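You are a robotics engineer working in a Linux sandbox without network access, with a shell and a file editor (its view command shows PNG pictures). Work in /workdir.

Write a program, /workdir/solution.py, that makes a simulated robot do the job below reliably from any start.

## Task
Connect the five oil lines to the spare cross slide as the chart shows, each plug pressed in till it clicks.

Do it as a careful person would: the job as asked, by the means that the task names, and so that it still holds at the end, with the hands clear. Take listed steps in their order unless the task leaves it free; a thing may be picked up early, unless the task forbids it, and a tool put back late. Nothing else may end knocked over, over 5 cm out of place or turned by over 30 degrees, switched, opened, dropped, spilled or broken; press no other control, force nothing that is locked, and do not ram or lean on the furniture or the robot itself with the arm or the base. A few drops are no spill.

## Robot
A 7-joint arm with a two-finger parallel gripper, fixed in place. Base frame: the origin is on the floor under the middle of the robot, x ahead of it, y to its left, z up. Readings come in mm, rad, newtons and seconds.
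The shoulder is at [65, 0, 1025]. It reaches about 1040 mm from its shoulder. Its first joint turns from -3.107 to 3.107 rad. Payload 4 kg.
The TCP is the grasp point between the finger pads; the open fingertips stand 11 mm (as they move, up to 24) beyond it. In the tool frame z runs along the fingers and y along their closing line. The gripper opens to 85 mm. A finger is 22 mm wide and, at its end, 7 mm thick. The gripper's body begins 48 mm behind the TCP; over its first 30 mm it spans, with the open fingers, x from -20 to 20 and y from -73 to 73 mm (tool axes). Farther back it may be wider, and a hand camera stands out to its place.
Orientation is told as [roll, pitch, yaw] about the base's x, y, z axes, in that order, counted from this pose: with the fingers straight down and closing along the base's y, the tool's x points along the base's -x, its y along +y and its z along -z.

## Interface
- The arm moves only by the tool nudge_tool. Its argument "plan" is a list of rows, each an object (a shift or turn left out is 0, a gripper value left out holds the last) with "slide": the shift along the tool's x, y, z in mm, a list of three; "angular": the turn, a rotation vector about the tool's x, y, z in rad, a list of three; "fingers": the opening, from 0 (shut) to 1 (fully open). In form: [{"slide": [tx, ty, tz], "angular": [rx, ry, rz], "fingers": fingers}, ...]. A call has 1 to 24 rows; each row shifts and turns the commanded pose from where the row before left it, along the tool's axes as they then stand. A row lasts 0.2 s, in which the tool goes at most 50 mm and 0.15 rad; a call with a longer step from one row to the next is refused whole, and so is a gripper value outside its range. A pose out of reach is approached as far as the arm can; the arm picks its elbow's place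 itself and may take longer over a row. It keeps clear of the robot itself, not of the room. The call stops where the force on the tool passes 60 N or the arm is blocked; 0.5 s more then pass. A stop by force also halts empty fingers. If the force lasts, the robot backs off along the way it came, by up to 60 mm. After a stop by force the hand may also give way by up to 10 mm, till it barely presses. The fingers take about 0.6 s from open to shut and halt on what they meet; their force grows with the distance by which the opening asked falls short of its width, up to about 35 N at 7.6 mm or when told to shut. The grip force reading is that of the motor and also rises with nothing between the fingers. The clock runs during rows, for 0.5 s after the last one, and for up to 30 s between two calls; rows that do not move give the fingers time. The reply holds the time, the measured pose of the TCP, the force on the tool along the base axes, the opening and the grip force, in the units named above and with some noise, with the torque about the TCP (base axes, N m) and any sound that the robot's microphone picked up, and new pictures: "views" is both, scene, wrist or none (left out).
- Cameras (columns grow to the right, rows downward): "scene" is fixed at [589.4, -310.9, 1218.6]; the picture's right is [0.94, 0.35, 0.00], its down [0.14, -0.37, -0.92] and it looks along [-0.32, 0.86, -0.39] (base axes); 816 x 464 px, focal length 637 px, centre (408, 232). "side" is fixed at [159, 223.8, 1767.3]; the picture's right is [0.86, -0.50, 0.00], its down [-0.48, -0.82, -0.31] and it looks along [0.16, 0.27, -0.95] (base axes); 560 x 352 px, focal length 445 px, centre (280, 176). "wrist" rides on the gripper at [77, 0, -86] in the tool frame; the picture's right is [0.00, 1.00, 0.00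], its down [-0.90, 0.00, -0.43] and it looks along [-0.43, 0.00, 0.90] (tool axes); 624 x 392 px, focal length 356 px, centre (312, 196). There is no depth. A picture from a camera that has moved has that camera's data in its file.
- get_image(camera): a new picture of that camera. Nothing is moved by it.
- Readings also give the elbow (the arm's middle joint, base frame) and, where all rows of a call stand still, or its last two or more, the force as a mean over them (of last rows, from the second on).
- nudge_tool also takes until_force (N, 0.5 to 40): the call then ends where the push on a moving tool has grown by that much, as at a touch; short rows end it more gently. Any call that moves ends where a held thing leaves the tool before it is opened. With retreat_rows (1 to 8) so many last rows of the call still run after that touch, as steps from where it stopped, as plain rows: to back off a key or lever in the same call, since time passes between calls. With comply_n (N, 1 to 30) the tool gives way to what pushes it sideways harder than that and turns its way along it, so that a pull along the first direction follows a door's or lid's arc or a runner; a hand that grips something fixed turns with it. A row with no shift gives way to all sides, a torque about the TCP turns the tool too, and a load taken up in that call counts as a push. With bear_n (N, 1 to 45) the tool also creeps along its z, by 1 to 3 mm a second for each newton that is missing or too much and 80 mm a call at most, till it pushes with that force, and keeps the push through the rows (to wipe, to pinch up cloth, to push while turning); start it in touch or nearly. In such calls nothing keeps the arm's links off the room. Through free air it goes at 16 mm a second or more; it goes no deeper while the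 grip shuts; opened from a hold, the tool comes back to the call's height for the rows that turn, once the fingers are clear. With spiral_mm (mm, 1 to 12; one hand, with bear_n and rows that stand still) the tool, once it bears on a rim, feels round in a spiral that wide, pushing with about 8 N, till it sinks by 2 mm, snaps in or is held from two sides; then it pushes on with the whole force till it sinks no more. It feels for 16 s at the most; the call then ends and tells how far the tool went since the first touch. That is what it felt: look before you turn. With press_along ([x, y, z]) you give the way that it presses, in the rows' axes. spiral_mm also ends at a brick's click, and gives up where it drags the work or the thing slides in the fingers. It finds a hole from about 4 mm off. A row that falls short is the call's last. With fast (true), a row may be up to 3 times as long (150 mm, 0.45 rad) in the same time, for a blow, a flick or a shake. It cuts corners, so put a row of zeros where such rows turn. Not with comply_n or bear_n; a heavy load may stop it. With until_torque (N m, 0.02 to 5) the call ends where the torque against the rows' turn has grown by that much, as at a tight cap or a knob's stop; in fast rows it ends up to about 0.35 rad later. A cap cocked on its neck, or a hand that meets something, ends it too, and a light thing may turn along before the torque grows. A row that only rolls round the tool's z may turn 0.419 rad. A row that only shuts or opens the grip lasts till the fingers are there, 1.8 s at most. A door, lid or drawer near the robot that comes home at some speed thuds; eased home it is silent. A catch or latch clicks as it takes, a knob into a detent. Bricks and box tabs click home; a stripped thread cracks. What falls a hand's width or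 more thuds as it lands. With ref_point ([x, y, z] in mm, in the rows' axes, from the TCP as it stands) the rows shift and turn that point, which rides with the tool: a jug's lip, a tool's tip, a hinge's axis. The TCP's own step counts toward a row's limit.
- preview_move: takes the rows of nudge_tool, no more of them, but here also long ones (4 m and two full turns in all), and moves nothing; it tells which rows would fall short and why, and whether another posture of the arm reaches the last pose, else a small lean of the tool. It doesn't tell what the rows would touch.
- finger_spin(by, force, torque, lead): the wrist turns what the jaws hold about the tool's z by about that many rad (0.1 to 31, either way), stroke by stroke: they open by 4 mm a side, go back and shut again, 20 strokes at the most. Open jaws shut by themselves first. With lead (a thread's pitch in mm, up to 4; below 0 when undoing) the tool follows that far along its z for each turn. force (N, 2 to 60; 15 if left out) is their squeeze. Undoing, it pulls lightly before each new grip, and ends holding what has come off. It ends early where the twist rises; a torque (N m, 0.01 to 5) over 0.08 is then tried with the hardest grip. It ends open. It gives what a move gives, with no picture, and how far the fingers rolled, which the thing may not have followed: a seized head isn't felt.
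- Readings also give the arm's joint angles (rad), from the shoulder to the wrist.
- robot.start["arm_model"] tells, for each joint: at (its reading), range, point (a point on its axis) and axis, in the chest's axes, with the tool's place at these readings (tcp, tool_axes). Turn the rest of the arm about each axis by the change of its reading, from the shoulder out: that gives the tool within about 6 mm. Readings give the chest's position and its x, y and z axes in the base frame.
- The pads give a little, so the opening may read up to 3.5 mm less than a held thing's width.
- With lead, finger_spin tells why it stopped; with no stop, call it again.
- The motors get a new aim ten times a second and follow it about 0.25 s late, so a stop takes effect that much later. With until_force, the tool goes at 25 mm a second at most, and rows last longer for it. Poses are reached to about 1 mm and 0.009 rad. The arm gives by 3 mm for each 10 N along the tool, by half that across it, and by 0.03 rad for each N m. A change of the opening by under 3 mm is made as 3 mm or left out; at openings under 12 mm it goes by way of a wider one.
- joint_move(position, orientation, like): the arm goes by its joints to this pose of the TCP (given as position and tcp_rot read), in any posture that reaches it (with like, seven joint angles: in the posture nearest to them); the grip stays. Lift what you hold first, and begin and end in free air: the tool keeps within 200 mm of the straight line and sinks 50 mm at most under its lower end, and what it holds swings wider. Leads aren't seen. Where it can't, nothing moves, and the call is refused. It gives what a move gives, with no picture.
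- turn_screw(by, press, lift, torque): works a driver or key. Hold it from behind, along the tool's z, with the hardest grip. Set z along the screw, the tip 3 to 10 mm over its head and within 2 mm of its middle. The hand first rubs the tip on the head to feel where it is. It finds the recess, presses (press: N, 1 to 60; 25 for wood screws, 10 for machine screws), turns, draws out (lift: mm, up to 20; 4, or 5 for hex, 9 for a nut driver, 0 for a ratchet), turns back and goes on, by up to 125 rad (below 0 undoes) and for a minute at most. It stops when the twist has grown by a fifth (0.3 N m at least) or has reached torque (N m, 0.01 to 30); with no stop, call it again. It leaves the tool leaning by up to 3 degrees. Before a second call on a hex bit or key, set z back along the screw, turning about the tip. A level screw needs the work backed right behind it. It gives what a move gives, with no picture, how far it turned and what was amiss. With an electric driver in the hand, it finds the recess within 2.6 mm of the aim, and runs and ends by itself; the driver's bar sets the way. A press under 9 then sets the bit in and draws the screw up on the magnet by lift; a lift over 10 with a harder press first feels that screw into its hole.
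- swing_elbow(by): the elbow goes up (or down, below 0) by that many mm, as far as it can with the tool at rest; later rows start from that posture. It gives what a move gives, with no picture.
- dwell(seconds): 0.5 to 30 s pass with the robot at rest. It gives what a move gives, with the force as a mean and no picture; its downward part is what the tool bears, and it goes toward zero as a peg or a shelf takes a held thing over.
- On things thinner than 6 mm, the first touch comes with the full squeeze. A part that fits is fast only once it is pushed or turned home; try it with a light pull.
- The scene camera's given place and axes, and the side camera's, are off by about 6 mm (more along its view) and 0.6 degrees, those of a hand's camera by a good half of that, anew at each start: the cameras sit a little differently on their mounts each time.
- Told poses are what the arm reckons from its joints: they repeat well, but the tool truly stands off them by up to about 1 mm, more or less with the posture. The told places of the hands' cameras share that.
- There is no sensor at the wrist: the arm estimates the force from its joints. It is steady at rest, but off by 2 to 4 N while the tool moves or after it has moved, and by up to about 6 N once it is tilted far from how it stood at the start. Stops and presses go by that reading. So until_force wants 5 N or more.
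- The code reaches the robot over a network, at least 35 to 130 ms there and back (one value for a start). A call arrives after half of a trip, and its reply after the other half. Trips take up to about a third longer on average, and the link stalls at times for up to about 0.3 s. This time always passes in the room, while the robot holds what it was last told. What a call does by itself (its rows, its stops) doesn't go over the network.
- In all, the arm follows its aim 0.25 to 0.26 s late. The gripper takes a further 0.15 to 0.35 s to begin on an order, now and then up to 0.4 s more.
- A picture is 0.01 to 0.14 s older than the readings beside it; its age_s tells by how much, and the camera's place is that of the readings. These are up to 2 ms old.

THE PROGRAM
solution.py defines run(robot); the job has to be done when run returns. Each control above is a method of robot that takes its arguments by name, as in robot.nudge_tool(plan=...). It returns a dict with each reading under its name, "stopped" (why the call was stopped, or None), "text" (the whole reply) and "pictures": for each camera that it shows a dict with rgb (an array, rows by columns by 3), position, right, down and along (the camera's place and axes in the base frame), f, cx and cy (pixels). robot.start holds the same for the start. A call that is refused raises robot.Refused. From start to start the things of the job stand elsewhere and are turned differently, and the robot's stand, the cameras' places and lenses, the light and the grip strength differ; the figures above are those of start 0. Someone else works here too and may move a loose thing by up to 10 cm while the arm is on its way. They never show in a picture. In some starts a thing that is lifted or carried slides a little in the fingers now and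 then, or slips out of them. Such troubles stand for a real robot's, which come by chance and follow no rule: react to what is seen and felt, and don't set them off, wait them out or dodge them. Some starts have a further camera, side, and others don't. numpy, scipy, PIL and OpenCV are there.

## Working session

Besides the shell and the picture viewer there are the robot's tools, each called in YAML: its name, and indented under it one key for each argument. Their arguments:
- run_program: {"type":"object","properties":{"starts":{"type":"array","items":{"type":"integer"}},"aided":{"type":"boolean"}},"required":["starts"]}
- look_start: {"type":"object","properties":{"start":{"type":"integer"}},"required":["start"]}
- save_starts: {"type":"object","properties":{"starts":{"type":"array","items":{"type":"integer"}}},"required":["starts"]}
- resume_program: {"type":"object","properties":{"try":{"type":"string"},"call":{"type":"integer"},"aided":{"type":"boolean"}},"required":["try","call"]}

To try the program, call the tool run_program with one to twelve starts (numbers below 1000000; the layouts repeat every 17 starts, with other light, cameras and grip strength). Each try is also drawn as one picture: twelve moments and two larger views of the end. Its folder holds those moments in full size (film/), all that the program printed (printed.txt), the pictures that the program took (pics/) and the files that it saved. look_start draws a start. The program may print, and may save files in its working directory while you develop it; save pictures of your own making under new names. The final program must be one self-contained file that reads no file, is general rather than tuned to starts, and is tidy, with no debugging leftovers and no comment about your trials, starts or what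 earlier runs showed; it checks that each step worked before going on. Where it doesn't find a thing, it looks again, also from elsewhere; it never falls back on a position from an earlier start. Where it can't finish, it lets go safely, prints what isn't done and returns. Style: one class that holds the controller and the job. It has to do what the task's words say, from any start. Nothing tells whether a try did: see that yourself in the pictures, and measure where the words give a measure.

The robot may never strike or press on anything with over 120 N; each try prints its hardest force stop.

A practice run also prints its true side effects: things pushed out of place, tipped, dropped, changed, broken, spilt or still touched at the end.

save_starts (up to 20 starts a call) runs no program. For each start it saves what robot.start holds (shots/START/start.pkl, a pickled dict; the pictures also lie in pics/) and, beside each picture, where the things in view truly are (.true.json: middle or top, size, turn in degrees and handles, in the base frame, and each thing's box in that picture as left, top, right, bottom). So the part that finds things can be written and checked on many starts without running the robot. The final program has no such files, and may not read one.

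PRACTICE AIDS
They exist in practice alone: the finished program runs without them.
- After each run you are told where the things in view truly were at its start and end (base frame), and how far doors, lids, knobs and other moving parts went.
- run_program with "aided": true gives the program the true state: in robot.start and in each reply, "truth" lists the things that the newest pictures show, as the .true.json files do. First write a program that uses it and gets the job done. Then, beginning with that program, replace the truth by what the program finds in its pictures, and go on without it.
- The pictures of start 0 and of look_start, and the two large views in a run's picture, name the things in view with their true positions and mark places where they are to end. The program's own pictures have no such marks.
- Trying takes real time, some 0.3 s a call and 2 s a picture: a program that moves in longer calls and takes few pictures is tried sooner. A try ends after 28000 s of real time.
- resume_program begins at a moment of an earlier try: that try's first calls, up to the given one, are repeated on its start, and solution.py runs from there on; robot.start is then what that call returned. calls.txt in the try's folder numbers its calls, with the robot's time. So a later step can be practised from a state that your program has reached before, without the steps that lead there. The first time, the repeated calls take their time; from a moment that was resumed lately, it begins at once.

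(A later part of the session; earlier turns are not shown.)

```bash
cd /workdir && cat parts/40_plan.py
```

```text
    # ------------------------------------------------------------ obstacles

    def fixed_points(self):
        """Points along the edges of the blocks, the sockets and the seated plugs."""
        points = []
        for u0, u1, v0, v1, top in BLOCKS:
            corners = np.array([(u0, v0, top), (u1, v0, top), (u1, v1, top), (u0, v1, top), (u0, v0, top)])
            points += [np.linspace(a, b, int(abs(b - a).max() / 5) + 2) for a, b in zip(corners, corners[1:])]
        ring = level(np.arange(8) * np.pi / 4)
        for port, place in PORTS.items():
            rings = [(10, 0)] + [(9.3, 9), (9.3, 18), (9.3, 28), (3, 36)] * (port in self.seated)
            points += [(*place, RIM + height) + radius * ring for radius, height in rings]
        return self.origin + np.concatenate(points) @ self.plate_axes.T

    def arch_points(self):
        """Points along the arches in which the finished lines stand, and up from other seated plugs."""
        t = np.linspace(0, 1, 30)[:, None]
        points = [np.zeros((0, 3))]
        for ports in (self.lines or {}).values():
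            ends = [self.rim(port) + (BODY + BOOT) * UP for port in ports if port in self.seated]
            if len(ends) == 2:
                points.append(ends[0] + (ends[1] - ends[0]) * t * t * (3 - 2 * t) + 460 * t * (1 - t) * UP)
            elif ends:
                points.append(ends[0] + 50 * t[::4] * UP)
        return np.concatenate(points)

    def loose_points(self, views, near):
        """For each colour, points in the loose things round a place: along each line of sight to that
        colour, the middle of the lowest stretch that shows it in the other views too."""
        heights = self.origin[2] + np.arange(0, 150, 1.5)
        clouds = {}
        for colour in COLOURS:
            masks = [(self.paint(view, colour, np.linalg.norm(near - view.place)) > 0.45).astype(np.uint8)
                     for view in views]
            cloud = [np.zeros((0, 3))]
            for view, mask in zip(views, masks):
                rays = on_plane(view, 2 * np.argwhere(mask[::2, ::2])[:, None, ::-1], heights[:, None])
                rays = rays[np.linalg.norm((rays[:, 20] - near)[:, :2], axis=1) < 170]
                agreed = np.all([sample(other_mask, project(other, rays)) for other, other_mask in zip(views, masks)], 0)
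                lowest = agreed & (np.diff(agreed.astype(int), prepend=0).clip(0).cumsum(1) == 1)
                found = lowest.any(1)
                cloud.append((rays * lowest[..., None]).sum(1)[found] / lowest.sum(1)[found, None])
            cloud = np.concatenate(cloud)
            clouds[colour] = cloud[cloud[:, 2] - self.origin[2] > 1.1 * (self.ground(cloud, -3) - self.origin[2]) - 5]
        return clouds

    def hazard(self, pos, rot, opening, loose=()):
        """For each tool pose, the risk of meeting something: 0 if clear, 1 if brushing, 10 if blocked."""
        boxes = hand_boxes(opening)
        corners = np.array([corner for low, high in boxes[1:] for corner in product(*zip(low, high))])
        corners = pos[:, None] + np.concatenate([corners, corners * [1, -1, 1]]) @ np.swapaxes(rot, 1, 2)
        room = np.minimum((corners[..., 2] - self.ground(corners)).min(1),
                          box_distances(boxes[1:], pos, rot, self.fixed_points()).min(1))
        if self.chart_stand is not None:
            foot, right, top = self.on_sheet(self.chart_stand[None], np.array([[0, 0], [1, 0], [0, 1]]))[0]
            across, behind = right - foot, np.cross(right - foot, foot - top)
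            outside = np.max([abs((corners - foot) @ across) - SHEET_WIDTH / 2, -(corners - foot) @ behind,
                              corners[..., 2] - foot[2] - SHEET_HEIGHT * np.cos(SHEET_LEAN)], 0)
            room = np.minimum(room, outside.min(1) - 12)
        risk = 10 * (room < 0.5) + np.exp(-np.maximum(room, 0) / 1.5)
        near = box_distances(boxes, pos, rot, self.arch_points())
        risk += 2 * ramp(near[:, :3].min(1), 12, 0) + 2 * ramp(near[:, 3:].min(1), 10, -25)
        if len(loose):
            near = box_distances(boxes, pos, rot, loose, ignored=3)
            risk += (2.5 * np.exp(-np.maximum(near[:, :3].min(1), -1) / 1.5)
                     + 1.5 * ramp(near[:, 3:].min(1), 3, -15))
        return risk

    # ------------------------------------------------------------- planning

    @staticmethod
    def beside(scene, part):
        """The scene's loose points but those of this part, a plug or a piece of line, and next to it."""
        kept = []
        for colour, points in scene.loose.items():
            along = np.clip((points - part.centre) @ part.stem, -BOOT - 20, TIP)
            gap = np.linalg.norm(points - part.centre - along[:, None] * part.stem, axis=1)
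            own = np.where(abs(along) < BODY + 6, part.radius + 7.5, 10)
            kept.append(points[gap > (own if colour == scene.colour else part.radius - 2.5)])
        return np.concatenate(kept)

    def pick_options(self, scene, part):
        """The best way to take a plug, or to pinch a piece of line, for each tilt and flip of the hand."""
        loose = self.beside(scene, part)
        heading, dip = azimuth_of(part.stem), -np.arcsin(part.stem[2])
        rolls = [0] if part.lying else [0, -0.5, 0.5] + [-1, 1, -1.6, 1.6, -2.3, 2.3, 3.1] * int(abs(dip) > 0.8)
        if part.pinch:
            tilts, skews = (45, 65, 85, 125), (0, -0.5, 0.5, -0.9, 0.9)
            depths = [(min(part.radius - 0.5, 5.0) if part.lying else 5.0, 0)]
            openings = [(2 * part.radius + play, 0) for play in (15, 8, 25)]
        else:
            tilts, skews = (35, 45, 55, 65, 75, 85), (0,)
            depths, openings = ((6.3, 0), (4.0, 1.8)), ((33, 0), (25, 0), (29, -3.2), (29, 3.2))
        options = []
        for tilt, flip in product(np.radians(tilts), (1, -1)):
            ways = []
            for roll, skew, (depth, weak), (opening, aside) in product(rolls, skews, depths, openings):
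                grasp = make_grasp(tilt, flip, depth)
                pos, rot = tool_poses(grasp, part.centre, [heading + skew, dip, roll])
                approach = pos + aside * rot[:, 1] - np.array([[0], [40], [100]]) * rot[:, 2]
                rots = np.array([rot] * 3)
                risk = ((self.hazard(approach, rots, opening, loose) + self.strain(approach, rots)).max() + weak
                        + 1.5 * np.exp((abs(aside) + part.radius + 7 * abs(skew) - opening / 2) / 2)
                        + 0.3 * abs(roll) + abs(skew))
                ways.append(SimpleNamespace(**vars(grasp), pos=approach[0], rot=rot, opening=opening, risk=risk))
                if risk < 0.45 + part.pinch:
                    break
            options.append(min(ways, key=lambda way: way.risk))
            options[-1].risk += self.random.uniform(0, min(0.7 * self.failures, 2))
        return [(part, option) for option in options if option.risk < 10]

    def piece_at(self, place, way, slack=0):
        """A piece of line to pinch. The slack is the length from there to the middle of its loose plug."""
        floor = self.ground(place)
        lying = place[2] < floor + 7
        if lying:
            place, way = np.r_[place[:2], floor + 3], level(azimuth_of(way))
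        return SimpleNamespace(centre=place, stem=way, lying=lying, radius=2.5, pinch=True, slack=slack)

    def pieces_near_plugs(self, scene, anchor):
        """Pieces of the scene's line by which a loose plug can be moved, even one that is hidden,
        and the plugs themselves as things that may be pinched askew."""
        points = scene.loose[scene.colour]
        pieces = [self.piece_at(place, -way, BOOT + distance) for plug in scene.plugs
                  for distance, place, way in follow(points, plug.centre - BOOT * plug.stem, -plug.stem, 125)]
        if anchor and not scene.plugs:
            pieces = [self.piece_at(place, way, LINE_LENGTH + BOOT - distance) for distance, place, way
                      in follow(points, self.rim(anchor) + (BODY + BOOT) * UP, UP, 270) if distance > 130]
        return pieces[1::2] + [SimpleNamespace(**{**vars(plug), 'pinch': True}) for plug in scene.plugs]

    def entry_options(self, grasp, port):
        """For each heading from which the hand could press the plug into the port: (risk, heading)."""
        headings = azimuth_of(self.plate_axes[:, 0]) + np.radians(np.arange(0, 360, 15))
        risks = []
        for out, height in ((0, 0), (0, 20), (35, 25), (70, 30)):
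            centres = self.rim(port) + (BODY + height) * UP + out * level(headings)
            poses = tool_poses(grasp, centres, np.c_[headings, np.tile([np.pi / 2, 0], (len(headings), 1))])
            mast = ramp(self.posture(*poses)[:, 0], MAST_AZIMUTH - 0.3, MAST_AZIMUTH)
            risks.append(self.hazard(*poses, 24) + self.strain(*poses) + 3 * mast + self.drift(*poses))
        return [(risk, heading) for risk, heading in zip(np.max(risks, 0), headings) if risk < 10]

    def clearance(self, points):
        """How high over the bench a dangling plug has to be at each of these points."""
        arches = np.r_[self.arch_points(), [self.origin]]
        near = np.linalg.norm(points[..., None, :2] - arches[:, :2], axis=-1) < 28
        u, v, _ = np.moveaxis(self.local(points), -1, 0)
        foot_u, foot_v, heading = self.chart_stand / (1, 1, 200)
        behind = (v - foot_v) * np.cos(heading) - (u - foot_u) * np.sin(heading) + 35
        chart = np.clip(1.7 * behind, 0, SHEET_HEIGHT) * (abs(u - foot_u) < SHEET_WIDTH / 2 + 35)
        return np.maximum(np.maximum(self.ground(points, 20), (near * arches[:, 2]).max(-1)) - self.origin[2], chart)

    def awkwardness(self, spots, headings, scatter=0.25):
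        """From 0 to 1, how hard it would be to pick up plugs that lie at these spots, roughly so headed."""
        poses = [tool_poses(make_grasp(0.95, 1, 4.0), spots, np.outer(headings + skew, [1, 0, 0]))
                 for skew in (-scatter, scatter)]
        return np.mean([ramp(self.hazard(*pose, 30) + self.strain(*pose), 1, 6) for pose in poses], 0)

    def landing_options(self, port, colour):
        """For each direction from the port in which the line's other plug could rest: (risk, direction)."""
        directions = azimuth_of(self.plate_axes[:, 0]) + np.radians(np.arange(0, 360, 15))
        tracks = self.at(*PORTS[port], LYING_HEIGHT) + level(directions)[:, None] * np.arange(30, LANDING + 1, 10)[:, None]
        heights = self.clearance(tracks)
        risks = (3 * (heights[:, :9] > RIM + 10).any(1) + 6 * (heights[:, 11:] > 0).mean(1)
                 + 6 * ramp(self.local(tracks)[:, -1, 1], -15, -100))
        risks += 1.2 * (self.awkwardness(tracks[:, 14], directions) + self.awkwardness(tracks[:, 19], directions))
        for other, points in self.clutter.items():
            if other != colour and len(points):
                gaps = np.linalg.norm(tracks[:, 10:19, None, :2] - points[:, :2], axis=-1)
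                risks += 1.5 * ramp(gaps.min(2), 50, 10).mean(1)
        return 0.5 * risks + 0.25 * (np.roll(risks, 1) + np.roll(risks, -1)), directions

    def hanging_routes(self, choice, start, end):
        """Routes that lift a line clear, set its other plug down beside the plate and draw it in.
        Each comes with a flaw: unless the boot points along the trail on the way down, the line loops
        round the far side of the port and drags its plug up to the plate."""
        plug, rim, away = choice.part, self.rim(choice.port), level(choice.direction)
        sides = 175 * np.sign(self.local(np.array([plug.centre, rim + LANDING * away]))[:, 0])
        lanes = [[]] + [[self.at(u, v) for u in sides] for v in (-45, 150) if sides[0] != sides[1]]
        askew = wrap(choice.direction + np.pi - choice.heading)
        for lane, early, straighten, lean in product(lanes, (0, 0.5, 1), (0.8, 0.4, 0), (0.8, 0.4)):
            track = np.array([plug.centre - 90 * plug.stem, *lane, rim + LANDING * away])
            track[:, 2] = self.origin[2] + self.clearance(np.linspace(track[:-1], track[1:], 25)[2:]).max()
            route = [(plug.centre + 35 * UP, start)]
            for spot, share in zip(track, np.linspace(early, 1, len(track))):
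                attitude = self.outward(spot, start[2] + share * (end[2] + straighten * askew - start[2]), lean)
                overhang = 60 * rotation_of(attitude) @ choice.grasp.stem
                route.append((spot + overhang + HANGING * UP, attitude))
            overhang -= (overhang @ away) * away + overhang * UP
            for distance, height, share, spun in ((LANDING - 20, 140, 0.15, 0), (120, 75, 0.6, 0.35),
                                                  (30, 50, 0.9, 0.9), (0, HOVER, 1, 1)):
                route.append((rim + distance * away + height * UP + (1 - share ** 2) * overhang,
                              attitude + (share, share, spun) * (end - attitude)))
            yield 3 * ramp((1 - straighten) * abs(askew), 0.5, 1.8), route

    def leashed_routes(self, choice, start, end):
        """Routes to a port for a plug whose line is held at its other end."""
        plug, anchor, goal = choice.part, self.rim(choice.anchor), self.rim(choice.port) + HOVER * UP
        lifted = plug.centre + 30 * UP + 15 * level(azimuth_of(anchor - plug.centre))
        entries = [goal] + [goal + 60 * level(choice.heading + skew) for skew in (0, -0.8, 0.8)]
        for height, entry, share, bias in product((70, 120, 175), entries, (0.15, 0.5, 0.85), (0, 0.6)):
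            top = (self.origin[2] + RIM + height) * UP
            middle = (lifted + anchor) / 2 * (1, 1, 0) + top
            attitude = start + share * (end - start)
            attitude += bias * (self.outward(middle, attitude[2]) - attitude)
            yield 0, [(lifted, start), (middle, attitude),
                      (entry * (1, 1, 0) + top, end + (height > 150) * 0.5 * (attitude - end)),
                      (entry + 10 * UP, end), (goal, end)]

    def aside_routes(self, choice, start, end):
        """Routes that lift a plug, or let it dangle from a pinched piece of line, and lay it down elsewhere."""
        part, spot = choice.part, choice.spot
        lifted = part.centre + 25 * UP
        back = 0.5 * part.slack * level(choice.direction)
        goal = spot - back + 0.5 * part.slack * UP
        goal[2] = max(goal[2], self.ground(goal, 25) + 3 * LYING_HEIGHT * bool(part.slack))
        for inward, share, bias in product((0.2, 0.45, 0.7), (0.2, 0.5, 0.8), (0, 0.6)):
            middle = (lifted + spot) / 2
            if choice.anchor:
                middle += inward * (self.rim(choice.anchor) - middle)
            middle[2] = self.origin[2] + part.slack + 30 + self.clearance(
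                np.linspace([part.centre + part.slack * part.stem, middle], [middle, spot], 12)).max(initial=0) * 0.7
            attitude = start + share * (end - start)
            attitude += bias * (self.outward(middle, attitude[2]) - attitude)
            yield 0, [(lifted, start), (middle, attitude), (spot + (part.slack + 25) * UP, end), (goal, end)]

    @staticmethod
    def sideways_routes(choice, start, end):
        """The route that draws a pinched piece of line a little to one side."""
        yield 0, [(choice.part.centre + 6 * UP, start), (choice.spot + 10 * UP, end), (choice.spot, end)]

    @staticmethod
    def path_along(route):
        """Plug centres and tool rotations, in at most 23 steps, along a route of (centre, attitude)."""
        nodes = np.reshape(route, (-1, 6))
        lengths = (np.linalg.norm(np.diff(nodes, axis=0).reshape(-1, 2, 3), axis=2) / (50, 0.3)).max(1)
        counts = 1 + (lengths * min(1, (24 - len(nodes)) / lengths.sum())).astype(int)
        path = np.concatenate([np.linspace(a, b, n + 1)[1:] for a, b, n in zip(nodes, nodes[1:], counts)])
        return path[:, :3], rotation_of(path[:, 3:])

    def ways_in(self, picks, colour, port, anchor):
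        """Combinations of plug, grasp, the hand's heading at the port and the way that the line trails."""
        entries = {}
        risks, directions = (self.landing_options(port, colour) if anchor is None else
                             (np.zeros(1), azimuth_of(self.rim(anchor) - self.rim(port))[None]))
        for plug, grasp in picks:
            key = grasp.tilt, grasp.flip
            entries[key] = entries.get(key) or self.entry_options(grasp, port)
            habit = 0.4 * abs(grasp.tilt - 0.85) + 0.2 * (grasp.flip < 0)
            for risk, heading in entries[key]:
                trailing = risks + 1.5 * ramp(abs(wrap(directions - heading)), 2.0, 0.5)
                yield SimpleNamespace(
                    part=plug, grasp=grasp, port=port, anchor=anchor, heading=heading,
                    final=tool_poses(grasp, 0, [heading, np.pi / 2, 0])[1], direction=directions[np.argmin(trailing)],
                    routes=self.leashed_routes if anchor else self.hanging_routes,
                    cost=grasp.risk + risk + trailing.min() + habit)

    def ways_aside(self, picks, colour, anchor):
        """Combinations of plug or piece of line, grasp and a better place on the bench for the plug."""
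        if anchor:
            landing = self.landing_options(anchor, colour)
        for part, grasp in picks:
            if anchor:
                risks, directions = landing
                spots = self.at(*PORTS[anchor], LYING_HEIGHT + 1) + min(190, 305 - 1.2 * part.slack) * level(directions)
            else:
                side = np.sign(self.local(part.centre)[0])
                spots = np.array([self.at(side * u, v, LYING_HEIGHT + 1) for u in (250, 330, 410) for v in (20, 100)])
                directions = azimuth_of(spots - part.centre)
                risks = ramp(np.linalg.norm(spots - part.centre, axis=1), 130, 70)
            moved = np.linalg.norm(spots - part.centre - part.slack * part.stem, axis=1)
            risks = risks + 3 * (self.ground(spots, 10) > self.origin[2])
            for i, skew in product(np.argsort(risks)[:5], (0, -0.7, 0.7)):
                heading = directions[[i]] + skew
                pos, rot = tool_poses(grasp, spots[[i]] + 0.5 * part.slack * UP, np.outer(heading, [1, 0, 0]))
                change = moved[i] + 60 * abs(wrap(heading[0] - azimuth_of(part.stem)))
                yield SimpleNamespace(
                    part=part, grasp=grasp, port=None, anchor=anchor, spot=spots[i], final=rot[0],
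                    direction=heading[0], routes=self.aside_routes,
                    cost=(grasp.risk + risks[i] + self.hazard(pos, rot, 30)[0] + self.strain(pos, rot)[0]
                          + 3 * self.awkwardness(spots[[i]], heading, 0.5)[0] + 4 * ramp(change, 60, 25)
                          + 0.7 * abs(skew) + DETOUR + part.pinch + part.slack / 100))

    def ways_off_socket(self, scene, port, crossing, way):
        """Combinations of piece of line, grasp and a shift that takes the line off a socket."""
        points = scene.loose[scene.colour]
        empty = np.array([self.rim(other) for other in PORTS if other not in self.seated])
        normal = level(azimuth_of(way) + np.pi / 2)
        traced = [(0, crossing, way)] + [step for sense in (-1, 1)
                                         for step in list(follow(points, crossing, sense * way, 60))[1::2]]
        for distance, place, direction in traced:
            for (part, grasp), side in product(self.pick_options(scene, self.piece_at(place, direction)), (-1, 1)):
                shift = side * (30 + 0.3 * distance + 8 * self.failures) * normal
                spot = part.centre + shift
                spot[2] = max(spot[2] - 8, self.ground(spot, 16) + 8)
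                stretch = sum(np.linalg.norm(spot - self.rim(end)) - np.linalg.norm(place - self.rim(end))
                              for end in self.lines[scene.colour] if end in self.seated)
                pos = (spot - grasp.rot @ grasp.centre)[None]
                yield SimpleNamespace(
                    part=part, grasp=grasp, port=None, anchor=None, spot=spot, final=grasp.rot,
                    routes=self.sideways_routes,
                    cost=(grasp.risk + self.hazard(pos, grasp.rot[None], 13)[0] + distance / 40 + ramp(stretch, 10, 60)
                          + 2 * ramp(np.linalg.norm(crossing + shift - empty, axis=1).min(), 25, 12)
                          - 0.1 * side * (crossing - self.rim(port)) @ normal + self.random.uniform(0, self.failures)))

    def drafts(self, choice):
        """The arm's possible paths for a choice, with costs that leave out the obstacles on the way."""
        grasp = choice.grasp
        start, final = attitude_of(grasp.rot), attitude_of(choice.final)
        spin = wrap(final[2] - start[2])
        for spin in [spin] + [spin - 2 * np.pi * np.sign(spin)] * int(abs(spin) > 2):
            for flaw, route in choice.routes(choice, start, np.array([*final[:2], start[2] + spin])):
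                centres, rot = self.path_along([(choice.part.centre, start), *route])
                pos, stems = centres - rot @ grasp.centre, rot @ grasp.stem
                joints, margin = self.best_posture(np.r_[[grasp.pos], pos], np.r_[[grasp.rot], rot])
                cost = (choice.cost + 3 * ramp(margin, 0.3, -0.2) + 0.15 * abs(spin) + self.strain(pos, rot).max()
                        + self.drift(pos, rot).max() + np.linalg.norm(np.diff(centres, axis=0), axis=1).sum() / 600
                        + flaw)
                if choice.anchor:
                    stiff = 25 if choice.part.slack else 55
                    span = np.linalg.norm(centres - stiff * stems - self.rim(choice.anchor) - 70 * UP, axis=1)
                    free = LINE_LENGTH - 55 - stiff - choice.part.slack + 2 * BOOT * bool(choice.part.slack)
                    cost += 10 * ramp(span[1:].max() - max(span[0], free), 0, 50)
                if margin > -0.3:
                    yield SimpleNamespace(**{**vars(choice), 'cost': cost}, spin=spin, pos=pos, rot=rot,
                                          tips=centres + TIP * stems, joints=joints)

    def strand_gap(self, tips):
        """How near a plug's stem comes, on its way, to the other lines that were seen round the port."""
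        track = np.linspace(tips[:-1], tips[1:], 8).reshape(-1, 3) + 5 * UP
        if len(self.strands) < 4:
            return np.inf
        return cKDTree(self.strands).query(track, [4])[0].min()

    def safest(self, choices):
        """The best plan for each grasp and sense of turning."""
        choices = sorted(choices, key=lambda choice: choice.cost)[:60]
        drafts = [draft for choice in choices for draft in self.drafts(choice)]
        best = {}
        for plan in sorted(drafts, key=lambda draft: draft.cost)[:400]:
            kind = id(plan.grasp), plan.spin > 0
            limit = best[kind].cost if kind in best else 12 + DETOUR * (plan.port is None)
            if plan.cost < limit:
                tips = plan.tips[1:-1]
                arches = np.linalg.norm(tips[:, None] - self.arch_points(), axis=2).min(initial=99)
                plan.cost += 0.7 * self.hazard(plan.pos[1:-1], plan.rot[1:-1], 19).max()
                if not plan.part.pinch:
                    plan.cost += ramp(arches, 25, 5) + 5 * (tips[:, 2] < self.ground(tips, 12) + 6).any()
                    plan.cost += 3 * ramp(self.strand_gap(plan.tips), 16, 6)
                if plan.cost < limit:
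                    best[kind] = plan
        return sorted(best.values(), key=lambda plan: plan.cost)

    def plans(self, scene, port, anchor):
        """Ways to take one of the scene's plugs to the port, or else to a better place, safest first.
        The anchor is the port that holds the line's other end, or None."""
        picks = [pick for plug in scene.plugs for pick in self.pick_options(scene, plug)]
        plans = self.safest(self.ways_in(picks, scene.colour, port, anchor))
        if plans and (plans[0].cost < DETOUR + 2 if anchor else plans[0].grasp.risk < 3):
            return plans
        pinches = [pick for piece in self.pieces_near_plugs(scene, anchor) for pick in self.pick_options(scene, piece)]
        asides = [plan for ways in (picks, pinches) for plan in self.safest(self.ways_aside(ways, scene.colour, anchor))]
        onward = plans[0].cost - plans[0].grasp.risk if plans else DETOUR
        for plan in asides:
            plan.cost += (0.4 * onward if anchor else onward - DETOUR) + 0.5 * self.failures
        return sorted(plans + asides, key=lambda plan: plan.cost)
```

```bash
cd /workdir && cat parts/50_act.py
```

```text
    # -------------------------------------------------------------- searching

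    def is_loose(self, plug, anchor=None):
        """Whether this can be a plug that still has to be connected, on a line held at the anchor."""
        return (all(np.linalg.norm(plug.centre - self.rim(port) - BODY * UP) > 14 for port in self.seated)
                and (anchor is None or np.linalg.norm(plug.centre - self.rim(anchor)) < LINE_LENGTH + 30))

    def survey(self, u, v, colours):
        """Takes a wide view, and yields the lying plugs of these colours that it seems to show."""
        spot = self.at(u, v)
        view = self.look(spot, 520)
        floor = spot + np.mgrid[-330:331:3.0, -330:331:3.0, 3:4].reshape(3, -1).T
        floor = floor[self.in_sight(view, floor) & (self.clearance(floor) == 0)]
        for colour in colours:
            shown = sample(self.paint(view, colour, 520), project(view, floor)) > 0.6
            for plug in self.find_plugs([view], colour, spot, 330):
                yield colour, plug, floor[shown & (np.linalg.norm(floor - plug.centre, axis=1) < 200)]

    def find_lines(self):
        """Notes roughly where each line lies."""
        sightings = [sighting for u in (-330, 280) for sighting in self.survey(u, 90, COLOURS)]
        for colour, plug, points in sorted(sightings, key=lambda sighting: sighting[1].score):
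            if plug.score > 0.45:
                self.expected[colour], self.clutter[colour] = plug.centre, points

    def inspect(self, colour, near, anchor):
        """Looks closely at a place: the colour's loose plugs, and points on all loose things."""
        views = self.look_round(near)
        plugs = [plug for plug in self.find_plugs(views, colour, near, 110)
                 if plug.score > 0.55 and self.is_loose(plug, anchor)]
        plugs = [plug for plug in plugs[:1 if anchor else 2] if plug.score > plugs[0].score - 0.15]
        middle = np.mean([plug.centre for plug in plugs], 0) if plugs else near
        return SimpleNamespace(colour=colour, views=views, plugs=plugs, loose=self.loose_points(views, middle))

    def likely_places(self, colour, anchor):
        """Where a loose plug of this colour may be: first where it is expected, then all over the bench."""
        last = self.expected.get(colour)
        if last is not None:
            yield last
        spots = [(-330, 90), (280, 90), (-75, 55), (75, 55), (0, 160), (-250, -80), (250, -80), (-550, 150), (500, 150)]
        for u, v in sorted(spots, key=lambda spot: last is not None and np.linalg.norm(self.at(*spot) - last)):
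            if abs(u) < 100:
                yield self.at(u, v, 30)
            elif anchor is None or abs(u - PORTS[anchor][0]) < LINE_LENGTH + 100:
                plugs = [plug for _, plug, _ in self.survey(u, v, [colour]) if self.is_loose(plug, anchor)]
                yield from (plug.centre for plug in plugs[:1] if plug.score > 0.35)

    def find_loose(self, colour, anchor):
        """A scene that shows a loose plug of this colour, else one of its line at the anchor, else None."""
        for near in self.likely_places(colour, anchor):
            scene = self.inspect(colour, near, anchor)
            if scene.plugs:
                self.expected[colour] = np.mean([plug.centre for plug in scene.plugs], 0)
                return scene
        return anchor and self.inspect(colour, self.rim(anchor), anchor)

    def line_on_socket(self, port, own):
        """Looks whether another line lies where a plug would clamp it on the socket. Returns a scene,
        the place and the line's direction there, or None. White cannot be told from the pale blocks."""
        colours = [colour for colour, ports in self.lines.items()
                   if colour not in (own, 'white') and self.seated & set(ports)]
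        if not colours:
            return None
        loose = self.loose_points(self.look_round(self.rim(port)), self.rim(port))
        points = np.concatenate([loose[colour] for colour in colours])
        self.strands = points[points[:, 2] > self.rim(port)[2] + 4]
        for colour in colours:
            offsets = loose[colour] - self.rim(port)
            near = offsets[(np.hypot(*offsets.T[:2]) < 16) & (abs(offsets[:, 2] - 10) < 18)]
            if len(near) > 25:
                way = np.linalg.svd(near - near.mean(0), full_matrices=False)[2][0]
                crossing = near.mean(0) - way * (near.mean(0)[:2] @ way[:2]) / max(way[:2] @ way[:2], 0.3)
                print('   line near socket', colour, len(near), (crossing @ self.plate_axes).round(1))  # DBG
                if np.hypot(*crossing[:2]) < 7.5 + 2.5 * ramp(crossing[2], 0, 4):
                    return SimpleNamespace(colour=colour, loose=loose), self.rim(port) + crossing, way
        return None

    def empty_ports(self):
        """Looks over all ports, and returns those that show a bore and no plug of their colour."""
        middle = self.at(0, 50, RIM)
        views = self.look_round(middle)
        empty = set()
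        for colour, ports in self.lines.items():
            for port in ports:
                body = self.rim(port) + np.linspace(6, 22, 5)[:, None] * UP
                shown = [sample(self.paint(view, colour, 300), project(view, body)) for view in views]
                if np.mean(shown) < 0.2 and any(self.bore_pixel(view, self.rim(port)) is not None for view in views):
                    empty.add(port)
        return empty

    def look_again(self, scene, plug):
        """The plug's pose from where the hand now stands; None if it is no longer there."""
        views = self.painted(scene.views + [self.snapshot()], scene.colour, plug.centre)
        fresh = self.refine_plug(views + views[-1:], plug.centre, plug.stem, 1.5, plug.lying)
        score = self.plug_score(views[-1:], fresh.centre[None], fresh.stem[None])[0]
        if score < 0.7 or np.linalg.norm(fresh.centre - plug.centre) > 2: print('   again', (fresh.centre - plug.centre).round(1), round(float(score), 2))  # DBG
        return fresh if score > 0.4 and np.linalg.norm(fresh.centre - plug.centre) < 6 else None

    # -------------------------------------------------------------- handling

    def holds_plug(self):
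        return 13.5 < self.reply['opening'] < 20.5 and self.reply['grip_force'] > 10

    def close_on(self, pos, rot):
        """Goes down along the fingers to a pose, feeling its way at the end, and shuts the grip."""
        self.move((pos - 45 * rot[:, 2], rot), step=25.0)
        if not self.move((pos, rot), step=5.0, until_force=9):
            self.shift(UP * 1.0)
        return np.linalg.norm(self.pos - pos) < 4 and self.send([{'fingers': 0.0}])

    def let_go(self, opening=26):
        """Opens the fingers a little and draws them back."""
        self.set_fingers(opening)
        self.shift(-100 * self.rot[:, 2], step=20.0)

    def pick(self, scene, plans):
        """Takes hold by the first of the plans that the arm can follow; returns that plan or None."""
        for plan in plans[:4]:
            grasp = plan.grasp
            if (self.travel(grasp.pos - 100 * grasp.rot[:, 2], grasp.rot, plan.joints)
                    and self.in_reach((grasp.pos, grasp.rot), *zip(plan.pos, plan.rot))):
                break
        else:
            return None
        self.set_fingers(grasp.opening)
        if plan.part.pinch:
            return plan if self.close_on(grasp.pos - 1.5 * plan.part.lying * UP, grasp.rot) else self.let_go()
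        plug = self.look_again(scene, plan.part)
        if plug is None:
            return None
        spin = np.cross(plan.part.stem, plug.stem)
        pos, rot = plug.centre + turn(spin) @ (grasp.pos - plan.part.centre), turn(spin) @ grasp.rot
        if self.close_on(pos, rot) and self.holds_plug():
            plan.miss = (self.pos - pos) @ rot * (1, 0, 1)
            return plan
        print('   missed', (self.pos - pos).round(1), self.reply['opening'])  # DBG
        return self.let_go(grasp.opening)

    def carry(self, plan):
        """Takes what is held along the plan's path; a line held at its other end is not pulled on."""
        poses = list(zip(plan.pos, plan.rot))[:None if plan.port else -1]
        if plan.anchor or plan.part.pinch:
            return self.move(*poses, step=12.0, angle=0.1, until_force=9 if plan.part.pinch else 13)
        return self.move(*poses, step=22.0, angle=0.1)

    def move_aside(self, plan):
        """Carries what is held to the plan's end and lets go of it there, or else where it came from."""
        if self.carry(plan):
            self.lay_down(plan.pos[-1], plan.rot[-1])
        elif self.holds_plug():
            self.put_back(plan)
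        else:
            self.let_go()

    def lay_down(self, pos, rot):
        self.move((pos + UP, rot), step=5.0, until_force=9)
        self.let_go()

    def put_back(self, plan):
        """Returns the held plug the way it came, and lays it down."""
        last = np.argmin(np.linalg.norm(plan.pos - self.pos, axis=1))
        self.move(*zip(plan.pos[last::-1], plan.rot[last::-1]), step=20.0, angle=0.1)
        self.lay_down(plan.grasp.pos, plan.grasp.rot)

    def feel_into_bore(self, hover, rot):
        """Taps the stem on the rim to learn its height, then round the bore till the stem sinks in.
        Returns the TCP's height for the tip at the rim, or None."""
        axes = np.array([np.cross(rot[:, 1], UP), rot[:, 1]])
        self.move((hover + 4.5 * rot[:, 1], rot), step=8.0)
        rim = self.press(hover[2] - 2 * (HOVER - TIP), 8)
        print(f'   rim {rim - hover[2] + HOVER - TIP:.1f} taps', end='')  # DBG
        for offset in TAPS @ axes:
            if self.clicked or not self.holds_plug() or rim < hover[2] + TIP - HOVER - 2.5:
                break
            self.shift((rim + 2.5 - self.pos[2]) * UP, step=4.0)
            self.move((np.r_[hover[:2] + offset[:2], rim + 2.5], rot), step=4.0)
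            depth = rim - self.press(rim - 5, 11)
            print(f' {depth:.1f}', end='')  # DBG
            if depth < -2 or np.hypot(*(self.pos - hover - offset)[:2]) > 4:
                break
            if depth > 3:
                print(' at', (axes @ (self.pos - hover)).round(1), end='')  # DBG
                return rim
        self.shift((hover - self.pos) * UP, step=4.0)
        return None

    def touch(self, floor, force):
        """Like a press, but it goes on after an earlier click."""
        clicked, self.clicked = self.clicked, False
        reached = self.press(floor, force)
        self.clicked |= clicked
        return reached

    def press(self, floor, force):
        """Pushes straight down till a click, at most to this height of the TCP and with this force,
        eases off and returns the height reached. The aim gives way to side forces and keeps the hand
        from tilting under the load, since either would jam the stem."""
        aim, aim_rot, rot, unloaded = self.pos, self.rot, self.rot, self.force
        done = self.clicked
        while not done:
            done = self.clicked
            step = np.clip(0.15 * (self.force - unloaded), -1.2, 1.2) * (1, 1, 0) - 2 * UP
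            tilt = Rotation.from_matrix(rot @ self.rot.T).as_rotvec()
            if not self.send([{'slide': (step @ aim_rot).tolist(), 'angular': (tilt @ aim_rot).tolist()}]):
                return self.pos[2]
            aim, aim_rot = aim + step, turn(tilt) @ aim_rot
            done |= self.pos[2] < floor or self.force[2] - unloaded[2] > force
        reached = self.pos[2]
        if force > 15: self.probe('press', round(reached - floor, 1), (self.force - unloaded).round())  # DBG
        back = Rotation.from_matrix(aim_rot.T @ self.rot).as_rotvec()
        self.send([{'slide': (0.3 * (self.pos - aim) @ aim_rot).tolist(), 'angular': (0.3 * back).tolist()}] * 3)
        if force > 15: self.probe('eased', round(self.pos[2] - reached, 1))  # DBG
        return reached

    def push_on_shoulder(self, grasp, port):
        """Presses a plug that stands in its port with the fingertips, on either side of its boot.
        Tells whether it clicked and stayed down, which it does not with a line caught under it."""
        self.set_fingers(26)
        corner = self.pos + self.rot @ [11 * grasp.flip, 0, 24.3]
        offset = self.rim(port) + (BODY + TIP) * UP - corner
        self.shift(offset * UP, step=8.0)
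        self.shift(offset * (1, 1, 0), step=8.0)
        self.set_fingers(10)
        home = self.pos[2] - TIP + BODY
        before = self.touch(home - 5, 8)
        self.press(home - 5, 50)
        self.shift(6 * UP, step=3.0)
        after = self.touch(home - 5, 8)
        print(f' shoulder {before - home:.1f} {after - home:.1f};', end='')  # DBG
        return self.clicked and before - after > 2 and after - home < 2.2

    def insert(self, plan, port):
        """Presses the held plug into the port and lets go of it; tells whether it went home.
        A plug that does not is drawn out again and stays in the hand."""
        hover, rot = plan.pos[-1] + plan.rot[-1] @ plan.miss, plan.rot[-1]
        if abs(self.joints[2]) > 0.2:
            self.note(self.robot.swing_elbow(by=200))
        self.clicked = False
        rim = self.feel_into_bore(hover, rot)
        if rim is None:
            return False
        standing = self.pos
        self.press(rim - TIP + BODY - 5, 26)
        if self.clicked or self.push_on_shoulder(plan.grasp, port):
            self.let_go()
            self.probe('left')  # DBG
            return True
        self.probe('DRAWN')  # DBG
        self.set_fingers(28)
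        self.move((np.r_[standing[:2], hover[2] + BODY + 3 - HOVER], rot), step=5.0, until_force=10)
        self.send([{'fingers': 0.0}])
        if self.holds_plug():
            self.shift((hover - self.pos) * UP, step=3.0)
        return False

    # -------------------------------------------------------------------- job

    def clear_socket(self, port, colour):
        """Draws other lines off the socket, looking again each time."""
        for self.failures in range(3):
            found = self.line_on_socket(port, colour)
            if found is None:
                return
            plan = self.pick(found[0], self.safest(self.ways_off_socket(found[0], port, *found[1:])))
            if plan:
                self.move_aside(plan)

    def connect_plug(self, colour, port, anchor):
        """One attempt at bringing a loose plug of this colour into the port, or to a better place."""
        scene = self.find_loose(colour, anchor)
        plan = scene and self.pick(scene, self.plans(scene, port, anchor))
        if plan is None:
            return
        if plan.port is None:
            self.move_aside(plan)
            self.expected[colour] = plan.spot
        elif self.carry(plan) and self.holds_plug() and self.insert(plan, port):
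            self.seated.add(port)
            trail = self.at(*PORTS[port], 15) + np.arange(0, 201, 10)[:, None] * level(plan.direction)
            self.expected[colour], self.clutter[colour] = trail[17], trail[:0 if anchor else None]
        elif self.holds_plug():
            self.put_back(plan)
        else:
            self.expected[colour] = (self.pos + self.rot @ plan.grasp.centre) * (1, 1, 0) + (self.origin[2] + 15) * UP
            self.let_go()

    def connect_port(self, port):
        colour = next(colour for colour, ports in self.lines.items() if port in ports)
        anchor = next((other for other in self.lines[colour] if other in self.seated), None)
        for attempt in range(ATTEMPTS):
            if port not in self.seated:
                self.clear_socket(port, colour)
                self.failures = attempt
                self.connect_plug(colour, port, anchor)

    def work(self):
        self.find_plate()
        self.read_chart()
        self.find_lines()
        for _ in range(ROUNDS):
            for port in PORT_ORDER:
                self.connect_port(port)
            self.seated -= self.empty_ports()
            if self.seated == set(PORTS):
                return

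    def finish(self):
        """Sets down whatever is still held, takes the hand away and tells what is not done."""
        if self.reply['grip_force'] > 10:
            self.shift((self.ground(self.pos, 30) + 30 - self.pos[2]).clip(max=0) * UP, step=5.0, until_force=9)
            self.let_go()
        self.go_home()
        missing = [port for port in PORTS if port not in self.seated]
        if missing:
            print('Not done: no plug is pressed home in', ', '.join(missing))
        else:
            print('All five lines are connected.')
```

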